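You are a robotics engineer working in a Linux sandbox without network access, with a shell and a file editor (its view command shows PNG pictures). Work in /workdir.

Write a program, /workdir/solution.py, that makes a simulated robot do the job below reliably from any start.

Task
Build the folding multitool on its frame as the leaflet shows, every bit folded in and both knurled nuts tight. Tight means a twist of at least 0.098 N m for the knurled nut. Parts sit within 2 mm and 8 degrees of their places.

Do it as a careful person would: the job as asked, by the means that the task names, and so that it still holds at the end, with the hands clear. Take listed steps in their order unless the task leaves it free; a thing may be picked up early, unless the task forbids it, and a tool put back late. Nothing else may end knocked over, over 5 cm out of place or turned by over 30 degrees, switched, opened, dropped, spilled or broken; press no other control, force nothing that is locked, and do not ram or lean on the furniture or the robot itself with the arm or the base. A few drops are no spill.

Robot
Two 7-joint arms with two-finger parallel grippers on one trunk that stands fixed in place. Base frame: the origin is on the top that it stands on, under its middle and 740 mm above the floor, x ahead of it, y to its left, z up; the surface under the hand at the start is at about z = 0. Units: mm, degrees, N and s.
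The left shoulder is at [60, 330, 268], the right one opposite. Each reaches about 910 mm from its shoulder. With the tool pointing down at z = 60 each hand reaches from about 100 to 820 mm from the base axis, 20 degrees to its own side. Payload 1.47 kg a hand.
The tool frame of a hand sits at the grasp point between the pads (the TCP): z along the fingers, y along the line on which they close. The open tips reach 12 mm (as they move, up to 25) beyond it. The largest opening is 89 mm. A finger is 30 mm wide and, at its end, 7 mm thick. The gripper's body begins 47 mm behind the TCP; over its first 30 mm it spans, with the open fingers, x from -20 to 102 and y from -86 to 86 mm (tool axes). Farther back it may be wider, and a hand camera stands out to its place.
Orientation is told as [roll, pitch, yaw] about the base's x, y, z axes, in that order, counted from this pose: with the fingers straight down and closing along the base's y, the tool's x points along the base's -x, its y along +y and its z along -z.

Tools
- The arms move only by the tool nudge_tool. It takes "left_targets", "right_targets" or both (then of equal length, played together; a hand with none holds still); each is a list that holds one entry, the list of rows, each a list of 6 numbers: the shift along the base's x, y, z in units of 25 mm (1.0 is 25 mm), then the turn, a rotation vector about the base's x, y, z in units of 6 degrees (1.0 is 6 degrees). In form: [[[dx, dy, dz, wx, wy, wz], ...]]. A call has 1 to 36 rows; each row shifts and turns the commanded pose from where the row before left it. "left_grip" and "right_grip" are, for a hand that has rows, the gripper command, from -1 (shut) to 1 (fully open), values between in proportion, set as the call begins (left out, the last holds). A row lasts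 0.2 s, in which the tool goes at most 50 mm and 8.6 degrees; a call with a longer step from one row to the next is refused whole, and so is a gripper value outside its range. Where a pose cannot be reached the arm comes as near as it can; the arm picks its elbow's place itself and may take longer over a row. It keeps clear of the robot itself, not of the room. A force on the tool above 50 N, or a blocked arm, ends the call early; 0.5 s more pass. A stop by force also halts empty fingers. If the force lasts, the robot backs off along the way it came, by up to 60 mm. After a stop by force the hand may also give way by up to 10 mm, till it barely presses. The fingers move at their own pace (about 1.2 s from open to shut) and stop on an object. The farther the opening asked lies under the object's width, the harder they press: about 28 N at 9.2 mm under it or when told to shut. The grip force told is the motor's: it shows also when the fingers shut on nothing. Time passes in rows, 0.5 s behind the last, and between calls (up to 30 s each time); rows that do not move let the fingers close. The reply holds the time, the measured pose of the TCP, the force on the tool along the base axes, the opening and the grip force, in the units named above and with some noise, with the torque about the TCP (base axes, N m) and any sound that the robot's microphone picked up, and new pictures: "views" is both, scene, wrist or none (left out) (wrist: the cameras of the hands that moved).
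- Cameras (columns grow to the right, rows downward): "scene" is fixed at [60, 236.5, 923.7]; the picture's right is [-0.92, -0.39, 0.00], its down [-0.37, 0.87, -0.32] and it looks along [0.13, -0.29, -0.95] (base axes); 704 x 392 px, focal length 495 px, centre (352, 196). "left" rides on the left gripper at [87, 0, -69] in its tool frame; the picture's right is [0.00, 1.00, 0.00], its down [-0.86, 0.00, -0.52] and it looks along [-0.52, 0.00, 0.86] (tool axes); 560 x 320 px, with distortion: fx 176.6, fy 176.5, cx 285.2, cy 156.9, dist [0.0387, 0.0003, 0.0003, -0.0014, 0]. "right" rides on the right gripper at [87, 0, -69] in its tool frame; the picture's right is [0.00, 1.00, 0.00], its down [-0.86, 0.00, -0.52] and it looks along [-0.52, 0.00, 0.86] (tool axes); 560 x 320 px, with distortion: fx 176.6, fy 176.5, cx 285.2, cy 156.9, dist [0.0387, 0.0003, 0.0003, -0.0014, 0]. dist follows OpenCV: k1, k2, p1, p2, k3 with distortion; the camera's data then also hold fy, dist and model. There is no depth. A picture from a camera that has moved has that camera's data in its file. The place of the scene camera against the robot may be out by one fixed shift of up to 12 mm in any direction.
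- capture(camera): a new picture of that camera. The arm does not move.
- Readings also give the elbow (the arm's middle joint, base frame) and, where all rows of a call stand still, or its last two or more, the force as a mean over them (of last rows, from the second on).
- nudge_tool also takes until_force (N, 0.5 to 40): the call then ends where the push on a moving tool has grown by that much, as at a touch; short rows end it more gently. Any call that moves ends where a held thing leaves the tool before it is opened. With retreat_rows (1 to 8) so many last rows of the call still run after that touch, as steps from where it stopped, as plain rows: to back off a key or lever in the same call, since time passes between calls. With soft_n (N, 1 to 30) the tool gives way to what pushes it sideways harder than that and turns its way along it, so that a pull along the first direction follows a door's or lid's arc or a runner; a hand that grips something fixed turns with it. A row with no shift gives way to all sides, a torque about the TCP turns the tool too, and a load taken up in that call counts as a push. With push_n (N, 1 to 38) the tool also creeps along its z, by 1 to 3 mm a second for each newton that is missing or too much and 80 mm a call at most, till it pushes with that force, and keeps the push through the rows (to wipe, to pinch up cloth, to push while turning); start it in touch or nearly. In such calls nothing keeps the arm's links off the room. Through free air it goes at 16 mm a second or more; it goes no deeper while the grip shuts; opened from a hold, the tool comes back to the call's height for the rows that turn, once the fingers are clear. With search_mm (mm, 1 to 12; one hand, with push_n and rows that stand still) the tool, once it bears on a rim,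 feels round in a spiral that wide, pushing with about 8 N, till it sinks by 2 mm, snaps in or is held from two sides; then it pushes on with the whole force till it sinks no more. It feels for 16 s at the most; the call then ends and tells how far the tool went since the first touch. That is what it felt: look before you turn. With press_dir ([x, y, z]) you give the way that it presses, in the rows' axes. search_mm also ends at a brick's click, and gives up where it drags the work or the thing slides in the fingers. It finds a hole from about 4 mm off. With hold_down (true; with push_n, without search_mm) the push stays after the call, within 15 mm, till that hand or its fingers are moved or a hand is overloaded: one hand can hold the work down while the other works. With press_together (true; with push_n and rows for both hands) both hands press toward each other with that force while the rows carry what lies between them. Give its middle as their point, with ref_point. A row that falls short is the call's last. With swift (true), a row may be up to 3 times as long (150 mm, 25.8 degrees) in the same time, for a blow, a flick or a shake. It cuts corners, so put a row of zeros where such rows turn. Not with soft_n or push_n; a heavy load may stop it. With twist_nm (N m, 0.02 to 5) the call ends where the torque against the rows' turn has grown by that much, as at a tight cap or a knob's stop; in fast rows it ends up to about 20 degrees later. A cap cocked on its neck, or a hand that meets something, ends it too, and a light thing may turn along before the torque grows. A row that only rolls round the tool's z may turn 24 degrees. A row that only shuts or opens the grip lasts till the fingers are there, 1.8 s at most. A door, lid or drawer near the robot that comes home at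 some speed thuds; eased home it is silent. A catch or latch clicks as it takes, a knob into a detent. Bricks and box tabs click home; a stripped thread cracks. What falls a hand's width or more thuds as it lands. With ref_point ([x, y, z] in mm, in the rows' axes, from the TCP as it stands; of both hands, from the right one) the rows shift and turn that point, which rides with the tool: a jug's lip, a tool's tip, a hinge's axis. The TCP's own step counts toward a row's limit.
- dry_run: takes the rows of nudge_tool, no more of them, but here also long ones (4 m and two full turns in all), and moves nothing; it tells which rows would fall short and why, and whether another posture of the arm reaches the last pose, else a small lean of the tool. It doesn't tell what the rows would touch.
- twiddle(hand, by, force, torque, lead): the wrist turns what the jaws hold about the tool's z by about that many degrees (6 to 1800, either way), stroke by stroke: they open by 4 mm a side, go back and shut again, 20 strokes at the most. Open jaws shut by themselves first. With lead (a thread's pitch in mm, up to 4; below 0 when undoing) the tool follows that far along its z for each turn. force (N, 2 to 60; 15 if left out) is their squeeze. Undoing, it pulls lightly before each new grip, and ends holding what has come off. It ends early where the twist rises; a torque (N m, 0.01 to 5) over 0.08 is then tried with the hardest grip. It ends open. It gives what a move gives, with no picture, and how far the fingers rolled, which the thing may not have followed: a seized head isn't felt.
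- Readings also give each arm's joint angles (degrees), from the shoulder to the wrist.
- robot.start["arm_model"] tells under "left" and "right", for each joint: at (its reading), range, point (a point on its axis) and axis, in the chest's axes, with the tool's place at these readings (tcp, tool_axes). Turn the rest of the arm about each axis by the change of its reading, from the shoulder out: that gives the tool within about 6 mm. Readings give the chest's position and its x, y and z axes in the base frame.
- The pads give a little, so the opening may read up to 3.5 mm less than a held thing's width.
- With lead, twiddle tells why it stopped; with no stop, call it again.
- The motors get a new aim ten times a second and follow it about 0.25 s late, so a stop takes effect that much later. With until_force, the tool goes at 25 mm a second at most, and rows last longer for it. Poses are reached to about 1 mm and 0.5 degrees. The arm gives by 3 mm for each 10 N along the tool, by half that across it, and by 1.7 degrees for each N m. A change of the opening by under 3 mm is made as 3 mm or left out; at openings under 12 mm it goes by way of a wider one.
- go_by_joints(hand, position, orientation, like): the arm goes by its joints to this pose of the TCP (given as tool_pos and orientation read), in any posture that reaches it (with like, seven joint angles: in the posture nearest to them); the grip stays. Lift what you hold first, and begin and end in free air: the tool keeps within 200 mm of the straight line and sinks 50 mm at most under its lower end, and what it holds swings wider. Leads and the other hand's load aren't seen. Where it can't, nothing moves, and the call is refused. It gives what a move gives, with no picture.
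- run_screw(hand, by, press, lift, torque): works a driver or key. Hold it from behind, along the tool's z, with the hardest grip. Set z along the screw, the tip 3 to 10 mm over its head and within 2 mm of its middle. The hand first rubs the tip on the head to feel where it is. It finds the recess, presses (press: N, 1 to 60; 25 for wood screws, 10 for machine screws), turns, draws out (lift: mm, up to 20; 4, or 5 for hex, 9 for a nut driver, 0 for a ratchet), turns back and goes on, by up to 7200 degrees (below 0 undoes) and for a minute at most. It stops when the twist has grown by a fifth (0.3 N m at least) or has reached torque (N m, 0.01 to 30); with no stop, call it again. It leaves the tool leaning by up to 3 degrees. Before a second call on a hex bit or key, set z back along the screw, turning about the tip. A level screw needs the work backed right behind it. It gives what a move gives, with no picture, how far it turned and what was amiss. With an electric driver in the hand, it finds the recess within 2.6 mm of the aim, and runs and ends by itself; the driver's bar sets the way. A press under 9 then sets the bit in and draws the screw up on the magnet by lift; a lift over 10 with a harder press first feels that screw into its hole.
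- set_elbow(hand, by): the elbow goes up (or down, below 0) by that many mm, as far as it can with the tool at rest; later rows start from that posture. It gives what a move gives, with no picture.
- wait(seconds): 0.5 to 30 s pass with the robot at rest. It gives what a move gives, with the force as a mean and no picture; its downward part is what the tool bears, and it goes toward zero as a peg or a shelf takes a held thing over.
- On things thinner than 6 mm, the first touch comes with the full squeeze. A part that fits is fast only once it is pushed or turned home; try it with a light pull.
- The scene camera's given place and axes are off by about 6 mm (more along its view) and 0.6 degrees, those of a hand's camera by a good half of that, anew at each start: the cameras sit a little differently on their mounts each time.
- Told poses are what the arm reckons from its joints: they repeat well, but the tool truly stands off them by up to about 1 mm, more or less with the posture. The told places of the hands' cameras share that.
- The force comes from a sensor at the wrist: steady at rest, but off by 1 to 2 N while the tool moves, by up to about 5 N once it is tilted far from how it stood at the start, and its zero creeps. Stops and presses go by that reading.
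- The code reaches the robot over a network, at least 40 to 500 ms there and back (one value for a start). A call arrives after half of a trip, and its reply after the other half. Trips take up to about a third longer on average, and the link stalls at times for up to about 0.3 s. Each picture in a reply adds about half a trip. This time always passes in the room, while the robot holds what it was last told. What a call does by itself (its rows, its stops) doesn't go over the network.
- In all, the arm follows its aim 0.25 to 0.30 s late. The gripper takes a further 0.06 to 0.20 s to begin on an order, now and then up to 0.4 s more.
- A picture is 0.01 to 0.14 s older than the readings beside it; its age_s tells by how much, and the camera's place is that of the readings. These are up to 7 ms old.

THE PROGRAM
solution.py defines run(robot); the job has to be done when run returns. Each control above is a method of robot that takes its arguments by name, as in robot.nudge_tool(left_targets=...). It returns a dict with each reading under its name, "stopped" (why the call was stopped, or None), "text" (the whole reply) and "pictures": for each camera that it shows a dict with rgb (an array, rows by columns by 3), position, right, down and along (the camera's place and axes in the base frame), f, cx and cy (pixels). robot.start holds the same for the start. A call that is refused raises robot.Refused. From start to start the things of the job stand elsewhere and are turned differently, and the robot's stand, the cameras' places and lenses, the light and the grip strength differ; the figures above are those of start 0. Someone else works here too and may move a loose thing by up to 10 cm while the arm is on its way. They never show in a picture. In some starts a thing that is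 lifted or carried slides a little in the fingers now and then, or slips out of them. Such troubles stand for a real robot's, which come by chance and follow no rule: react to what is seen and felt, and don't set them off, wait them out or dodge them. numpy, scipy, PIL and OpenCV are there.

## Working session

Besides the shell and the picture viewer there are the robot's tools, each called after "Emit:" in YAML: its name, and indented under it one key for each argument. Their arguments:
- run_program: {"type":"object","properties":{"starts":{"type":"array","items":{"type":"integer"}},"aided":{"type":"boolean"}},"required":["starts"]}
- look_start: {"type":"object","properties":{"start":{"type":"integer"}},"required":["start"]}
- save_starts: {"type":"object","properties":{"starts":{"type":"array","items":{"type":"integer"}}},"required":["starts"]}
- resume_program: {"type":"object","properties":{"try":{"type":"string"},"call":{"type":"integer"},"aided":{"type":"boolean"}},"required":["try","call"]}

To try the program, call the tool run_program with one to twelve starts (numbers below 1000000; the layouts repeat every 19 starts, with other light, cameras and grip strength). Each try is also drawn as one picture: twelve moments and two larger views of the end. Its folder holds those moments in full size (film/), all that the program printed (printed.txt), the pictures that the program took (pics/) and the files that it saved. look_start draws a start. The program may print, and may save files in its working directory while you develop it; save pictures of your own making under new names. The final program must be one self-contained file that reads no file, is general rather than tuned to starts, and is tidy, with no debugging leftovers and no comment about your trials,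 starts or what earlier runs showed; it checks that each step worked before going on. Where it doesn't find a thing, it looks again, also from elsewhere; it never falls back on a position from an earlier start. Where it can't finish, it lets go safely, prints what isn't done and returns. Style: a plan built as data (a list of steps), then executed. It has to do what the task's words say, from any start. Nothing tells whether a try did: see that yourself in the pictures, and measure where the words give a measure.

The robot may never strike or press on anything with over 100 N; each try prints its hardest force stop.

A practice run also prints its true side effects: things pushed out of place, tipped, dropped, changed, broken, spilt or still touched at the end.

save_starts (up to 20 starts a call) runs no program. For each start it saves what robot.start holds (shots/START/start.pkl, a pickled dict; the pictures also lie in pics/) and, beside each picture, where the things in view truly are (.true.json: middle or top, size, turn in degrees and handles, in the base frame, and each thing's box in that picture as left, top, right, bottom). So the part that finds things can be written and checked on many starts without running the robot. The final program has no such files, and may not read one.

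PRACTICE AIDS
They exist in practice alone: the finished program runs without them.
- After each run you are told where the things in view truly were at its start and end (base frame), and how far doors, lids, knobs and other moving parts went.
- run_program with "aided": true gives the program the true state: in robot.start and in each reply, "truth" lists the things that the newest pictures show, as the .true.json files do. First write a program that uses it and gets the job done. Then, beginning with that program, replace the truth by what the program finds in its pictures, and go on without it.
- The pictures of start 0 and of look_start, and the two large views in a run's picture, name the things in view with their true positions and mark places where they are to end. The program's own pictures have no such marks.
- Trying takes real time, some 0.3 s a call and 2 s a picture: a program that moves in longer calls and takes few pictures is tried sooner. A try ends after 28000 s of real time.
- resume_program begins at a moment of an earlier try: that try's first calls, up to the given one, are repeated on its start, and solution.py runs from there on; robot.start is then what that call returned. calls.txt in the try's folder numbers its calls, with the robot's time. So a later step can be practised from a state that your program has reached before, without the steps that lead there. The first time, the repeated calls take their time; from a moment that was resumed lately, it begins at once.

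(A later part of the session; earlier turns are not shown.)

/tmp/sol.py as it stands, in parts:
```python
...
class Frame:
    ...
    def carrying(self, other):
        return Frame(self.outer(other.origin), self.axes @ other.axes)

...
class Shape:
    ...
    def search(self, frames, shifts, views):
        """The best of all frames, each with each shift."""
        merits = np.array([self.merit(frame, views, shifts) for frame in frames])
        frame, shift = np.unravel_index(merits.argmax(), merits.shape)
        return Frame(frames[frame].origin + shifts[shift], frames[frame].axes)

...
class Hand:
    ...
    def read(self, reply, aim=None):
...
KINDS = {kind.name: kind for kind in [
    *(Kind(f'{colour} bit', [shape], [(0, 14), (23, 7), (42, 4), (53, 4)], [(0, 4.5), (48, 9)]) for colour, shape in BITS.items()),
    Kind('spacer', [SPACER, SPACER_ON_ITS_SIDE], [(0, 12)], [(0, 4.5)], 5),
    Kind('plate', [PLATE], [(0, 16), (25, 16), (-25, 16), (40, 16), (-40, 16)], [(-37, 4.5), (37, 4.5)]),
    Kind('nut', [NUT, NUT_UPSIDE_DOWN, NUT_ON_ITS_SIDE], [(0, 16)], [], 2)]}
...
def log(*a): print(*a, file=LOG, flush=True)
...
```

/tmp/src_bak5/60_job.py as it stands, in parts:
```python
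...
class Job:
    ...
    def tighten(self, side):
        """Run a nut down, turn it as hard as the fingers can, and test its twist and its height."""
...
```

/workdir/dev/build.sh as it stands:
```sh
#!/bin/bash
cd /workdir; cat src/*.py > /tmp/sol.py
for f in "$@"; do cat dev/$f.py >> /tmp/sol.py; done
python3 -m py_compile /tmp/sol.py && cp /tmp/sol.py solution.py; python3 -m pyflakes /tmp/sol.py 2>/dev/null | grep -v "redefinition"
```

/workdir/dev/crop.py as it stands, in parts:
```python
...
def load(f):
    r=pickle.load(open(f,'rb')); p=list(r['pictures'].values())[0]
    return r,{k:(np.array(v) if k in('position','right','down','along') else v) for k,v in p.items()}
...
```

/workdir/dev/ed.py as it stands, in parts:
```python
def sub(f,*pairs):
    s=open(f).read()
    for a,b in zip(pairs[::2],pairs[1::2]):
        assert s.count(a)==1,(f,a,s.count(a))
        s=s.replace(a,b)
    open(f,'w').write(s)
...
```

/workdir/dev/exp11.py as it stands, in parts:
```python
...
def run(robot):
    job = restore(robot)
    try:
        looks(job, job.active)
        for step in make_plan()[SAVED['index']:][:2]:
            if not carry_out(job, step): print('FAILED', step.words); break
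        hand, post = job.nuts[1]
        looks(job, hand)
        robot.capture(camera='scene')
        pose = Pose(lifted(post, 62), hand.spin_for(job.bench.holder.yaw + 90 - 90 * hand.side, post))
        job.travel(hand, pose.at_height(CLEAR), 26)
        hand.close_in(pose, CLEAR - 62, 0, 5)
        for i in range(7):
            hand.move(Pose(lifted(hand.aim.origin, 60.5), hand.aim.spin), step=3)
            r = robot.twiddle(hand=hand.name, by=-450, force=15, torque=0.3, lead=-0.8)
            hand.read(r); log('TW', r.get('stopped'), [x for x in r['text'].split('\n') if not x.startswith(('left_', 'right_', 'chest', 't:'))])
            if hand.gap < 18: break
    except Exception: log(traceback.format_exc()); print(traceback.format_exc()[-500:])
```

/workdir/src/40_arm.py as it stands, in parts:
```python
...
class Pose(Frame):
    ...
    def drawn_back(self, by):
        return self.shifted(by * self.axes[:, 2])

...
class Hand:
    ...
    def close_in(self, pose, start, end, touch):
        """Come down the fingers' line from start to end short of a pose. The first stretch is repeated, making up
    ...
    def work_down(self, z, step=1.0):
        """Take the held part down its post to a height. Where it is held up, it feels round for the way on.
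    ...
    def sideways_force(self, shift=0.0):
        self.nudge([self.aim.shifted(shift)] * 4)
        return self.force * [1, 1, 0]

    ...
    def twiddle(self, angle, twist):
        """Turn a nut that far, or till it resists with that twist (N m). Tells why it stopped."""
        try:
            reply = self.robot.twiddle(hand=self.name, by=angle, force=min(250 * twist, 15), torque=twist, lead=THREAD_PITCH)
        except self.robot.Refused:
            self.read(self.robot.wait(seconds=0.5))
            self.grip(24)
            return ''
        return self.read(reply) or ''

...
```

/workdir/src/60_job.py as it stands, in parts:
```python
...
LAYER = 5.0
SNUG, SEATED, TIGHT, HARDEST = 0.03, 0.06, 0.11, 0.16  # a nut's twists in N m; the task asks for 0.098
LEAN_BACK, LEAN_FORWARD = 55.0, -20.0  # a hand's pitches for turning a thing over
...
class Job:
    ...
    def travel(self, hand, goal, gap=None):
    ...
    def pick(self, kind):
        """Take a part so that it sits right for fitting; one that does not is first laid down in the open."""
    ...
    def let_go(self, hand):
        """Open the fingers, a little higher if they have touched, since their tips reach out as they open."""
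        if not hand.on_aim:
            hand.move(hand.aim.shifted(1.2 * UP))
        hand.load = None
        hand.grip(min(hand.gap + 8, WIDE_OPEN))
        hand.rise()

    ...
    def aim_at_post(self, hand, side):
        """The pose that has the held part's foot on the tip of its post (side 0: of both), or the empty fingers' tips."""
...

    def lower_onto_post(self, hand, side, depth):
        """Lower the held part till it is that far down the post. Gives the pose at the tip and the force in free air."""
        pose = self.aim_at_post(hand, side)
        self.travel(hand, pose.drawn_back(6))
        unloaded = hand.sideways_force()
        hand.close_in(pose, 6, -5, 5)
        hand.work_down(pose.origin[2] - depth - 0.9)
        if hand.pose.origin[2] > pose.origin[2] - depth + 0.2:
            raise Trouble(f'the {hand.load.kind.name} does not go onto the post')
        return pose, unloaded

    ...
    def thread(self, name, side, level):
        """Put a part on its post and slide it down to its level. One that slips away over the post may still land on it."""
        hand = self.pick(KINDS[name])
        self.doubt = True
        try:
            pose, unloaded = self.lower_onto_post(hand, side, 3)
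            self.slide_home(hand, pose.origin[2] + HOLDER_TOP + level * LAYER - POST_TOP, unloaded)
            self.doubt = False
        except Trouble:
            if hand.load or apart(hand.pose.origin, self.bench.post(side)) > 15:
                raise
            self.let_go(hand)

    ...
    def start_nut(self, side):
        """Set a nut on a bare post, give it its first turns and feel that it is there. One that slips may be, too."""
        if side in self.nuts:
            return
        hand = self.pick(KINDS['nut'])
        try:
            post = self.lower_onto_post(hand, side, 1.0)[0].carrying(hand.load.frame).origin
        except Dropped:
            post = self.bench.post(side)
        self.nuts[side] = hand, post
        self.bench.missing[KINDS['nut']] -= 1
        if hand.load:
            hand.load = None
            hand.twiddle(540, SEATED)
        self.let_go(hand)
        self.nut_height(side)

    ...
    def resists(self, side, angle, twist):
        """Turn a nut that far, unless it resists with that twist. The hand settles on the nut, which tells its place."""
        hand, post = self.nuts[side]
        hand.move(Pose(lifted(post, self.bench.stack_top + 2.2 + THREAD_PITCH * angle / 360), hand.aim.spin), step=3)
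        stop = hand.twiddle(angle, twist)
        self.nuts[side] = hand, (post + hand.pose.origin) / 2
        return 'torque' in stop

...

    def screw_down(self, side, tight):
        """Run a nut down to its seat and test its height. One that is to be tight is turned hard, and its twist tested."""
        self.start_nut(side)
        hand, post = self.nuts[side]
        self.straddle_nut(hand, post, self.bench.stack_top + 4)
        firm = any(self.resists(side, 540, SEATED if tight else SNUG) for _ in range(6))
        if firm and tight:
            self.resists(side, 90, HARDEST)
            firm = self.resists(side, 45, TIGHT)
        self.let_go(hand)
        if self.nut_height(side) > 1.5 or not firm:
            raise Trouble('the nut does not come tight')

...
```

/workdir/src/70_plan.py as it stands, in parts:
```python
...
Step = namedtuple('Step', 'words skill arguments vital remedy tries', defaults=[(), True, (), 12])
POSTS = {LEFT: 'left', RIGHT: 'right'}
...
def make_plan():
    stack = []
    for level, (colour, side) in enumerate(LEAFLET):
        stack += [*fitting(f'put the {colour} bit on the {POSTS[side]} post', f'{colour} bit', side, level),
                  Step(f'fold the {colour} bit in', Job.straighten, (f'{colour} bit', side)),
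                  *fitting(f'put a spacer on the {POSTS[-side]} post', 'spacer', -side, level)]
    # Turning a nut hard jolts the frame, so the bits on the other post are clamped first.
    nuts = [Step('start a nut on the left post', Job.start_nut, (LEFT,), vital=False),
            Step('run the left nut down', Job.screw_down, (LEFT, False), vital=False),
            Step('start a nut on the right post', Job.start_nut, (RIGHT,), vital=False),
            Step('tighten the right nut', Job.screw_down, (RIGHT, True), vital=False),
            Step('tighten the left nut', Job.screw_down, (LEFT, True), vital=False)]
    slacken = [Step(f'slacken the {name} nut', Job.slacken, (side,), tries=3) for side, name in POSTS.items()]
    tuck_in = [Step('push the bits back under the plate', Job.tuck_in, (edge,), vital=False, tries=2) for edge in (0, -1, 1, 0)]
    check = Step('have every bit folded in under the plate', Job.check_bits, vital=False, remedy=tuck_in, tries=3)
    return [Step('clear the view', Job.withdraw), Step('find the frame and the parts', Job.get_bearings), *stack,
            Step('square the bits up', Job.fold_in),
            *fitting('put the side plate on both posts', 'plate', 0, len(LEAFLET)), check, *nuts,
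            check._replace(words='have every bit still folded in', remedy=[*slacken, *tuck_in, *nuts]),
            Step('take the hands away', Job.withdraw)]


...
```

View /tmp/m.png

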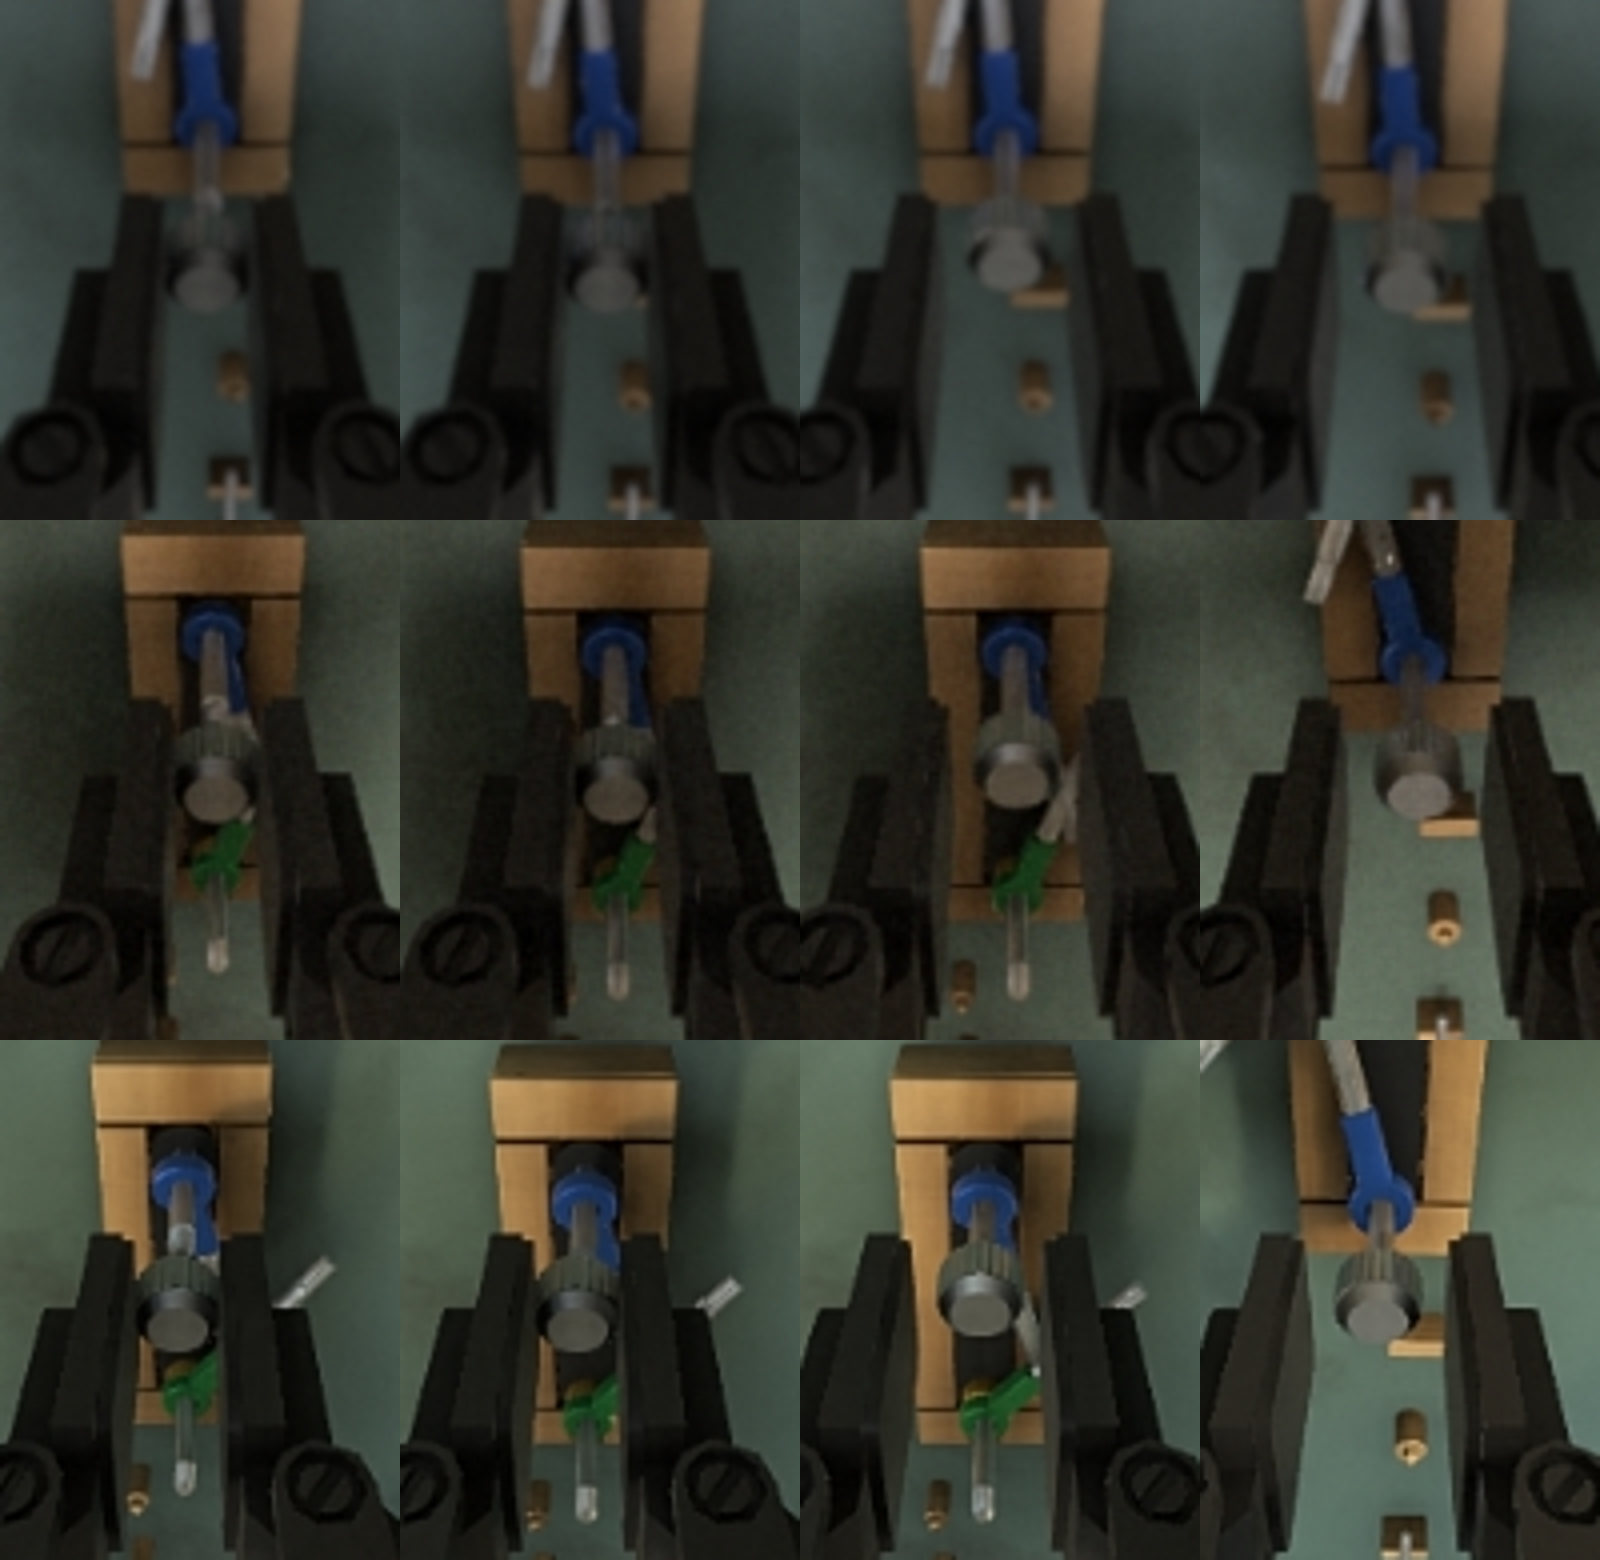

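```bash
cd /workdir; cat > dev/t_cyc2.py <<'EOF'
import re,glob,sys,numpy as np
allr=[]
for f in sorted(glob.glob('runs/063_start*/log.txt')):
    L=open(f).read().split('\n'); cur=None; rows=[]; pos=None; vis=None; hand=None
    for l in L:
        m=re.match(r'\s+([lr]) t\d+ \[(.*?)\]',l)
        if m: pos=np.array(m.group(2).split(),float); hand=m.group(1)
        if l.startswith('POST') and not rows: vis=np.array(re.search(r'\[(.*?)\]',l).group(1).split(),float)
        if not l.startswith('CYC'): continue
        m=re.match(r'CYC (\S+) (\S+) (\S+) (\w+)(.*?) ?(F-?\d+)?( b-?\d+)?( g-?\d+)? \| (\[.*\]) fz',l)
        if not m: continue
        ph=m.group(4); b=int(m.group(7)[2:]); g=int(m.group(8)[2:]) if m.group(8) else 0
        if ph=='before': cur=dict(h=float(m.group(1)),b0=b,g0=g); rows.append(cur)
        cur[ph]=(pos.copy(),b-cur['b0'],g-cur['g0'])
    if not rows or 'twiddled' not in rows[-1]: continue
    tw=np.array([r['twiddled'][0] for r in rows]); c=np.median(tw,0)
    print(f[5:17],hand,'vis-settled',(vis-c)[:2].round(2),'settled sd',tw.std(0)[:2].round(2))
    for r in rows:
        k='on' if r['h']<-5 else 'hover'; e='on' if r['h']<-5 else 'dropped'
        sw=r[e][1]-r[e][2]
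        allr.append((r['h'],r[k][0][0]-vis[0],r[k][0][0]-c[0],sw,(r['hover'][1]-r['hover'][2]) if k=='hover' else 0))
A=np.array(allr)
for name,sel in (('held',(A[:,0]<-5)|(A[:,0]==0.5)|(abs(A[:,4])>1)),('drop',(A[:,0]>1)&(abs(A[:,4])<=1))):
    B=A[sel]; B=B[B[:,1].argsort()]
    print(name,' '.join('%.1f:%d'%(x,s) for x,s in B[:,[1,3]]))
EOF
python3 dev/t_cyc2.py; grep -h "^ON nut" runs/06[01]_start*/log.txt runs/05*_start*/log.txt | awk '{print $4,$5,$6}' | tr -d '[]' | head -60 | tr '\n' ';'
```

```text
063_start101 l vis-settled [0.36 0.01] settled sd [0.37 0.47]
063_start104 l vis-settled [-0.56 -0.9 ] settled sd [0.51 0.5 ]
063_start132 r vis-settled [-0.05 -0.43] settled sd [0.27 0.43]
063_start133 l vis-settled [ 0.21 -0.48] settled sd [0.32 0.27]
063_start135 l vis-settled [-0.82 -1.59] settled sd [0.34 0.59]
063_start136 l vis-settled [-0.4  -0.72] settled sd [0.22 0.46]
063_start145 r vis-settled [-0.09  0.13] settled sd [0.29 0.56]
063_start146 r vis-settled [-0.52  0.2 ] settled sd [0.49 0.63]
063_start147 l vis-settled [-0.34 -0.01] settled sd [0.44 0.25]
063_start149 l vis-settled [-0.66 -0.5 ] settled sd [0.39 0.39]
063_start39/ r vis-settled [-1.71 -0.36] settled sd [0.62 0.41]
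held -1.0:0 -0.9:-13 -0.8:-1 -0.7:0 -0.6:-1 -0.6:-7 -0.6:-10 -0.5:0 -0.5:3 -0.5:0 -0.4:0 -0.3:1 -0.3:-19 -0.3:0 -0.2:0 -0.2:-1 -0.1:0 -0.1:23 -0.0:0 0.1:-8 0.1:0 0.2:0 0.3:0 0.3:-1 0.4:0 0.4:3 0.5:5 0.6:7 0.6:0 0.6:9 0.6:24 0.6:0 0.7:1 0.8:5 0.8:25 0.8:17 0.9:-17 0.9:28 0.9:12 0.9:25 1.0:-6 1.0:3 1.0:11 1.2:22 1.4:12 1.5:4 1.5:12 1.6:3 1.8:22
drop -1.4:-8 -1.1:-1 -1.0:-2 -1.0:-1 -0.9:0 -0.8:-4 -0.8:0 -0.8:0 -0.8:0 -0.7:0 -0.7:-1 -0.6:0 -0.6:0 -0.6:-13 -0.5:0 -0.5:0 -0.4:0 -0.4:1 -0.3:2 -0.3:0 -0.2:0 -0.2:0 -0.2:0 -0.2:0 -0.2:0 -0.2:0 -0.1:0 -0.1:0 0.0:0 0.1:0 0.2:0 0.2:1 0.3:-1 0.4:0 0.4:6 0.4:9 0.5:4 0.6:1 0.6:1 0.7:0 0.7:0 0.7:0 0.7:0 0.8:0 0.8:68 0.9:-2 0.9:2 1.0:3 1.0:24 1.1:7 1.1:7 1.2:2 1.3:2 1.4:4 1.4:1 1.5:1 1.5:12 1.6:0 1.8:2 2.2:14 2.4:4
 0.6 0.36;-0.02 -0.59 -2.2;-0.07 0.75 -1.3;-0.18 -1.23 -2.1; 0.04 -0.14;-0.02 0.03 -1.7;-0.11 -0.36 -1.4; 0.38 -0.13; 0.3 0.1; 0.27 -0.01; 0.06 0.02; 0.18 -0.07;-0.32 -0.34 -1.3;-0.02 0.02 -1.9;-0.17 -0.17 -1.3; 0.36 0.3; 1.14 0.07;-0.13 0.07 -1.6; 0.25 -0.1;-0.01 0.18 -1.6; 0.17 0.18;-0.22 0.3 -1.3;-0.16 -0.16 -1.6;-0.04 0.35 -1.9; 0.12 -0.08; 0.25 -0.27; 0.24 -0.32;-0.03 -0.26 -1.7; 0.1 -0.17; 0.01 0.35; 0.3 0.37; 0.04 -0.34; 0.02 -0.26;-0.33 -0.37 -1.6; 0.05 0.57;-0.13 -0.25 -1.5; 0.24 0.33;-0.33 -0.09 -1.6;-0.1 0.29 -1.3; 0.1 -0.13;-0.18 -0.08 -1.5;-0.4 -0.55 -3.7;-0.11 0.49 -1.3;-0.35 -0.22 -1.3;-0.03 0.49 -1.5;-0.54 -0.2 -1.3;-0.34 0.18 -1.3; 0.38 0.1; 0.03 0.77;-0. -0.19 -2.2;
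```

```bash
cd /workdir; cp -r src /tmp/src_bak6; cat dev/ed.py; python3 - <<'EOF'
import sys; sys.path.insert(0,'dev')
from ed import sub, between
f='src/60_job.py'
sub(f,'''SNUG, SEATED, TIGHT, HARDEST = 0.03, 0.06, 0.11, 0.16  #''','''SEATED, TIGHT, HARDEST = 0.06, 0.11, 0.16  #''',
'''    def lower_onto_post(self, hand, side, depth):
        """Lower the held part till it is that far down the post. Gives the pose at the tip and the force in free air."""
        pose = self.aim_at_post(hand, side)
        self.travel(hand, pose.drawn_back(6))
        unloaded = hand.sideways_force()
        hand.close_in(pose, 6, -5, 5)
        hand.work_down(pose.origin[2] - depth - 0.9)
        if hand.pose.origin[2] > pose.origin[2] - depth + 0.2:
''','''    def lower_onto_post(self, hand, side):
        """Lower the held part till it is some way down the post. Gives the pose at the tip and the force in free air."""
        pose = self.aim_at_post(hand, side)
        self.travel(hand, pose.drawn_back(6))
        unloaded = hand.sideways_force()
        hand.close_in(pose, 6, -5, 5)
        hand.work_down(pose.origin[2] - 3.9)
        if hand.pose.origin[2] > pose.origin[2] - 2.8:
''','self.lower_onto_post(hand, side, 3)','self.lower_onto_post(hand, side)',
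'''        """Set a nut on a bare post, give it its first turns and feel that it is there. One that slips may be, too."""
        if side in self.nuts:
            return
        hand = self.pick(KINDS['nut'])
        try:
            post = self.lower_onto_post(hand, side, 1.0)[0].carrying(hand.load.frame).origin
        except Dropped:
            post = self.bench.post(side)
        self.nuts[side] = hand, post
        self.bench.missing[KINDS['nut']] -= 1
        if hand.load:
            hand.load = None
            hand.twiddle(540, SEATED)
        self.let_go(hand)
''','''        """Set a nut on a bare post and feel that it is there. One that slips away over the post may be, too.

        The fingers open just short of the tip, so that the nut centres itself. Held fast, it would jerk the frame and the bits.
        """
        if side in self.nuts:
            return
        hand = self.pick(KINDS['nut'])
        try:
            pose = self.aim_at_post(hand, side)
            post = pose.carrying(hand.load.frame).origin
            self.travel(hand, pose.drawn_back(8))
            hand.close_in(pose, 8, 2.2, 5)
        except Dropped:
            post = self.bench.post(side)
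        self.nuts[side] = hand, post
        self.bench.missing[KINDS['nut']] -= 1
        self.let_go(hand)
''',
'''    def screw_down(self, side, tight):
        """Run a nut down to its seat and test its height. One that is to be tight is turned hard, and its twist tested."""
''','''    def tighten(self, side):
        """Run a nut down to its seat and turn it hard; then test its twist and its height."""
''',
'''        firm = any(self.resists(side, 540, SEATED if tight else SNUG) for _ in range(6))
        if firm and tight:
''','''        firm = any(self.resists(side, 540, SEATED) for _ in range(7))
        if firm:
''')
sub('src/40_arm.py','force=min(250 * twist, 15), ','force=15, ')
f='src/70_plan.py'
s=open(f).read()
a=s.index("    # Turning a nut hard jolts"); b=s.index("    slacken = [")
s=s[:a]+'''    nuts = [Step(f'{verb} the {name} nut', skill, (side,), vital=False)
            for side, name in POSTS.items() for verb, skill in (('start', Job.start_nut), ('tighten', Job.tighten))]
'''+s[b:]
open(f,'w').write(s)
EOF
grep -n "twiddle" src/*.py; sed -n '/^def make_plan/,/^def attempt/p' src/70_plan.py; sed -n 80,140p dev/debug.py; cat dev/exp20.py
```

```text
def sub(f,*pairs):
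    s=open(f).read()
    for a,b in zip(pairs[::2],pairs[1::2]):
        assert s.count(a)==1,(f,a,s.count(a))
        s=s.replace(a,b)
    open(f,'w').write(s)
def between(f,a,b,new):
    s=open(f).read(); i=s.index(a); j=s.index(b,i) if b else len(s)
    open(f,'w').write(s[:i]+new+s[j:])
src/40_arm.py:216:    def twiddle(self, angle, twist):
src/40_arm.py:219:            reply = self.robot.twiddle(hand=self.name, by=angle, force=15, torque=twist, lead=THREAD_PITCH)
src/60_job.py:571:        stop = hand.twiddle(angle, twist)
def make_plan():
    stack = []
    for level, (colour, side) in enumerate(LEAFLET):
        stack += [*fitting(f'put the {colour} bit on the {POSTS[side]} post', f'{colour} bit', side, level),
                  Step(f'fold the {colour} bit in', Job.straighten, (f'{colour} bit', side)),
                  *fitting(f'put a spacer on the {POSTS[-side]} post', 'spacer', -side, level)]
    nuts = [Step(f'{verb} the {name} nut', skill, (side,), vital=False)
            for side, name in POSTS.items() for verb, skill in (('start', Job.start_nut), ('tighten', Job.tighten))]
    slacken = [Step(f'slacken the {name} nut', Job.slacken, (side,), tries=3) for side, name in POSTS.items()]
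    tuck_in = [Step('push the bits back under the plate', Job.tuck_in, (edge,), vital=False, tries=2) for edge in (0, -1, 1, 0)]
    check = Step('have every bit folded in under the plate', Job.check_bits, vital=False, remedy=tuck_in, tries=3)
    return [Step('clear the view', Job.withdraw), Step('find the frame and the parts', Job.get_bearings), *stack,
            Step('square the bits up', Job.fold_in),
            *fitting('put the side plate on both posts', 'plate', 0, len(LEAFLET)), check, *nuts,
            check._replace(words='have every bit still folded in', remedy=[*slacken, *tuck_in, *nuts]),
            Step('take the hands away', Job.withdraw)]


def attempt(job, action, *arguments):
    except Trouble: log('SEAT slid', v.n, held_truth(h)); raise
    log('SEAT', h.load.kind.name, f0.origin, 'diff', h.pose.inner(s.origin) - f0.origin, 'yaw %.1f' % e.seeing(s).yaw, 'merit %.2f' % h.load.shape.merit(s, [v])[0], v.n, held_truth(h)); return s
@hook(Hand, 'nudge')
def _(old, h, way, gap=None, **o):
    st = old(h, way, gap, **o)
    if 'push_n' in o: log('SEARCH', st, [x for x in STATE['reply']['text'].split('\n') if not x.startswith(('left_', 'right_', 'chest', 't:'))][:3])
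    return st
@hook(Hand, 'ease')
def _(old, h, u):
    t = STATE['reply']['t']; old(h, u); log('EASE', (h.force - u)[:2], 'dt %.0f' % (STATE['reply']['t'] - t), 'left_mean force' in STATE['reply'])
@hook(Job, 'sight_bit')
def _(old, j, h, shape, folded):
    s = old(j, h, shape, folded); log('SKEW %.1f' % wrap(s.yaw - folded.yaw), 't%.0f' % s.tilt, STATE['n'], true_near([c for c in BITS if BITS[c] is shape][0], s.origin)); return s
def dump_state(job, index):
    b = job.bench
    S = dict(t=STATE['reply'].get('t'), index=index, active=job.active and job.active.name,
             hands=[(h.name, h.mount, h.board_colour, (h.camera.origin, h.camera.axes), (h.aim.origin, h.aim.spin, h.aim.lean), h.gap) for h in job.hands],
             holder=b.holder and (b.holder.origin, b.holder.axes), top=b.stack_top, pegs=b.pegs, missing={k.name: n for k, n in b.missing.items()},
             nuts={s: (h.name, p) for s, (h, p) in job.nuts.items()}, middle=job.middle and (job.middle[0].name, job.middle[1].origin, job.middle[1].spin),
             loose=[(t.kind.name, t.frame.origin, t.frame.axes, t.score, t.kind.shapes.index(t.shape)) for t in b.loose])
    pickle.dump(S, open('state%02d.pkl' % index, 'wb'))
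@hook(globals(), 'carry_out')
def _(old, job, step):
    STATE['index'] = STATE.get('index', -1) + 1; dump_state(job, STATE['index']); return old(job, step)
@hook(globals(), 'attempt')
def _(old, job, action, *a):
    log('==', action.__name__, *a)
    t = old(job, action, *a)
    if t is not None: log('TROUBLE', t)
    return t
@hook(globals(), 'run')
def _(old, robot):
    try: old(robot)
    except Exception: log(traceback.format_exc()); print(traceback.format_exc()[-700:])
@hook(Hand, 'unwind_shoulder')
def _(old, h):
    a = list(h.joints); old(h); log('UNWIND', h.name, np.round(a), np.round(h.joints))
def bits_truth(T): return ' '.join('%s%d' % (t['name'][0], round((t['yaw'] + 180) % 180 - 90)) for t in T if 'bit' in t['name'])
@hook(globals(), 'protrusion')
def _(old, *a):
    p = old(*a); log('PROT %.2f' % p, a[2], STATE['n'], bits_truth(STATE['truth'])); return p
@hook(Hand, 'way_up')
def _(old, h):
    w = old(h)
    if apart(w[-1].origin, h.aloft(h.aim).origin) > 1 or w[-1].origin[2] < h.aloft(h.aim).origin[2] - 1.1: log('VEER', [p.origin.round() for p in w])
    return w
@hook(Job, 'sees_on_post')
def _(old, j, hand, shape, side, top):
    r = old(j, hand, shape, side, top); log('SEES', r, shape is SPACER, STATE['n']); return r
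@hook(Job, 'feel_width')
def _(old, *a):
    r = old(*a); log('WIDTH', r); return r


def stack_truth(robot, name):
    T = robot.capture(camera=name).get('truth', [])
    def one(t):
        return '%s%d' % (t['name'][0] if 'bit' in t['name'] else t['name'].split()[-1][0].upper(), round((t['yaw'] + 180) % 180 - 90))
    bits = sorted((t for t in T if 'bit' in t['name']), key=lambda t: t['centre'][2])
    rest = [t for t in T if 'frame' in t['name'] or 'plate' in t['name']]
    sp = sorted((t for t in T if 'spacer' in t['name']), key=lambda t: t['centre'][2])
    return ' '.join(one(t) for t in bits) + ' | ' + ' '.join('%s%s' % (one(t), t['centre'][:2]) for t in rest) + ' | ' + ' '.join('%d' % t['yaw'] for t in sp)
@hook(Hand, 'twiddle')
def _(old, h, *a):
    log('STACK before', a, stack_truth(h.robot, h.name)); r = old(h, *a); log('STACK after ', a, stack_truth(h.robot, h.name)); return r
@hook(Job, 'nut_height')
def _(old, j, side):
    h = j.nuts[side][0]
    r = old(j, side); log('STACK felt', stack_truth(h.robot, h.name)); return r
@hook(Job, 'pinch')
def _(old, j, h, pose):
    r = old(j, h, pose); log('STACK pinch', r, pose.lean.round(), stack_truth(h.robot, h.name)); return r
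```

```bash
cd /workdir; dev/build.sh; wc -l solution.py; grep -n "log(\|pickle\|SNUG\|screw_down" solution.py; awk 'length>130' solution.py | wc -l
```

```text
1660 solution.py
140:        warmth = np.log(colours[:, 0] / colours[:, 1])
152:        return np.log((cv2.GaussianBlur(blue, (0, 0), 0.7) + 5) / (cv2.medianBlur(blue.astype(np.uint8), 61) + 5.0))
445:    colours = np.log(sample(cv2.GaussianBlur(view.rgb, (0, 0), 0.5), view.project(strip)) + 6)
3
```

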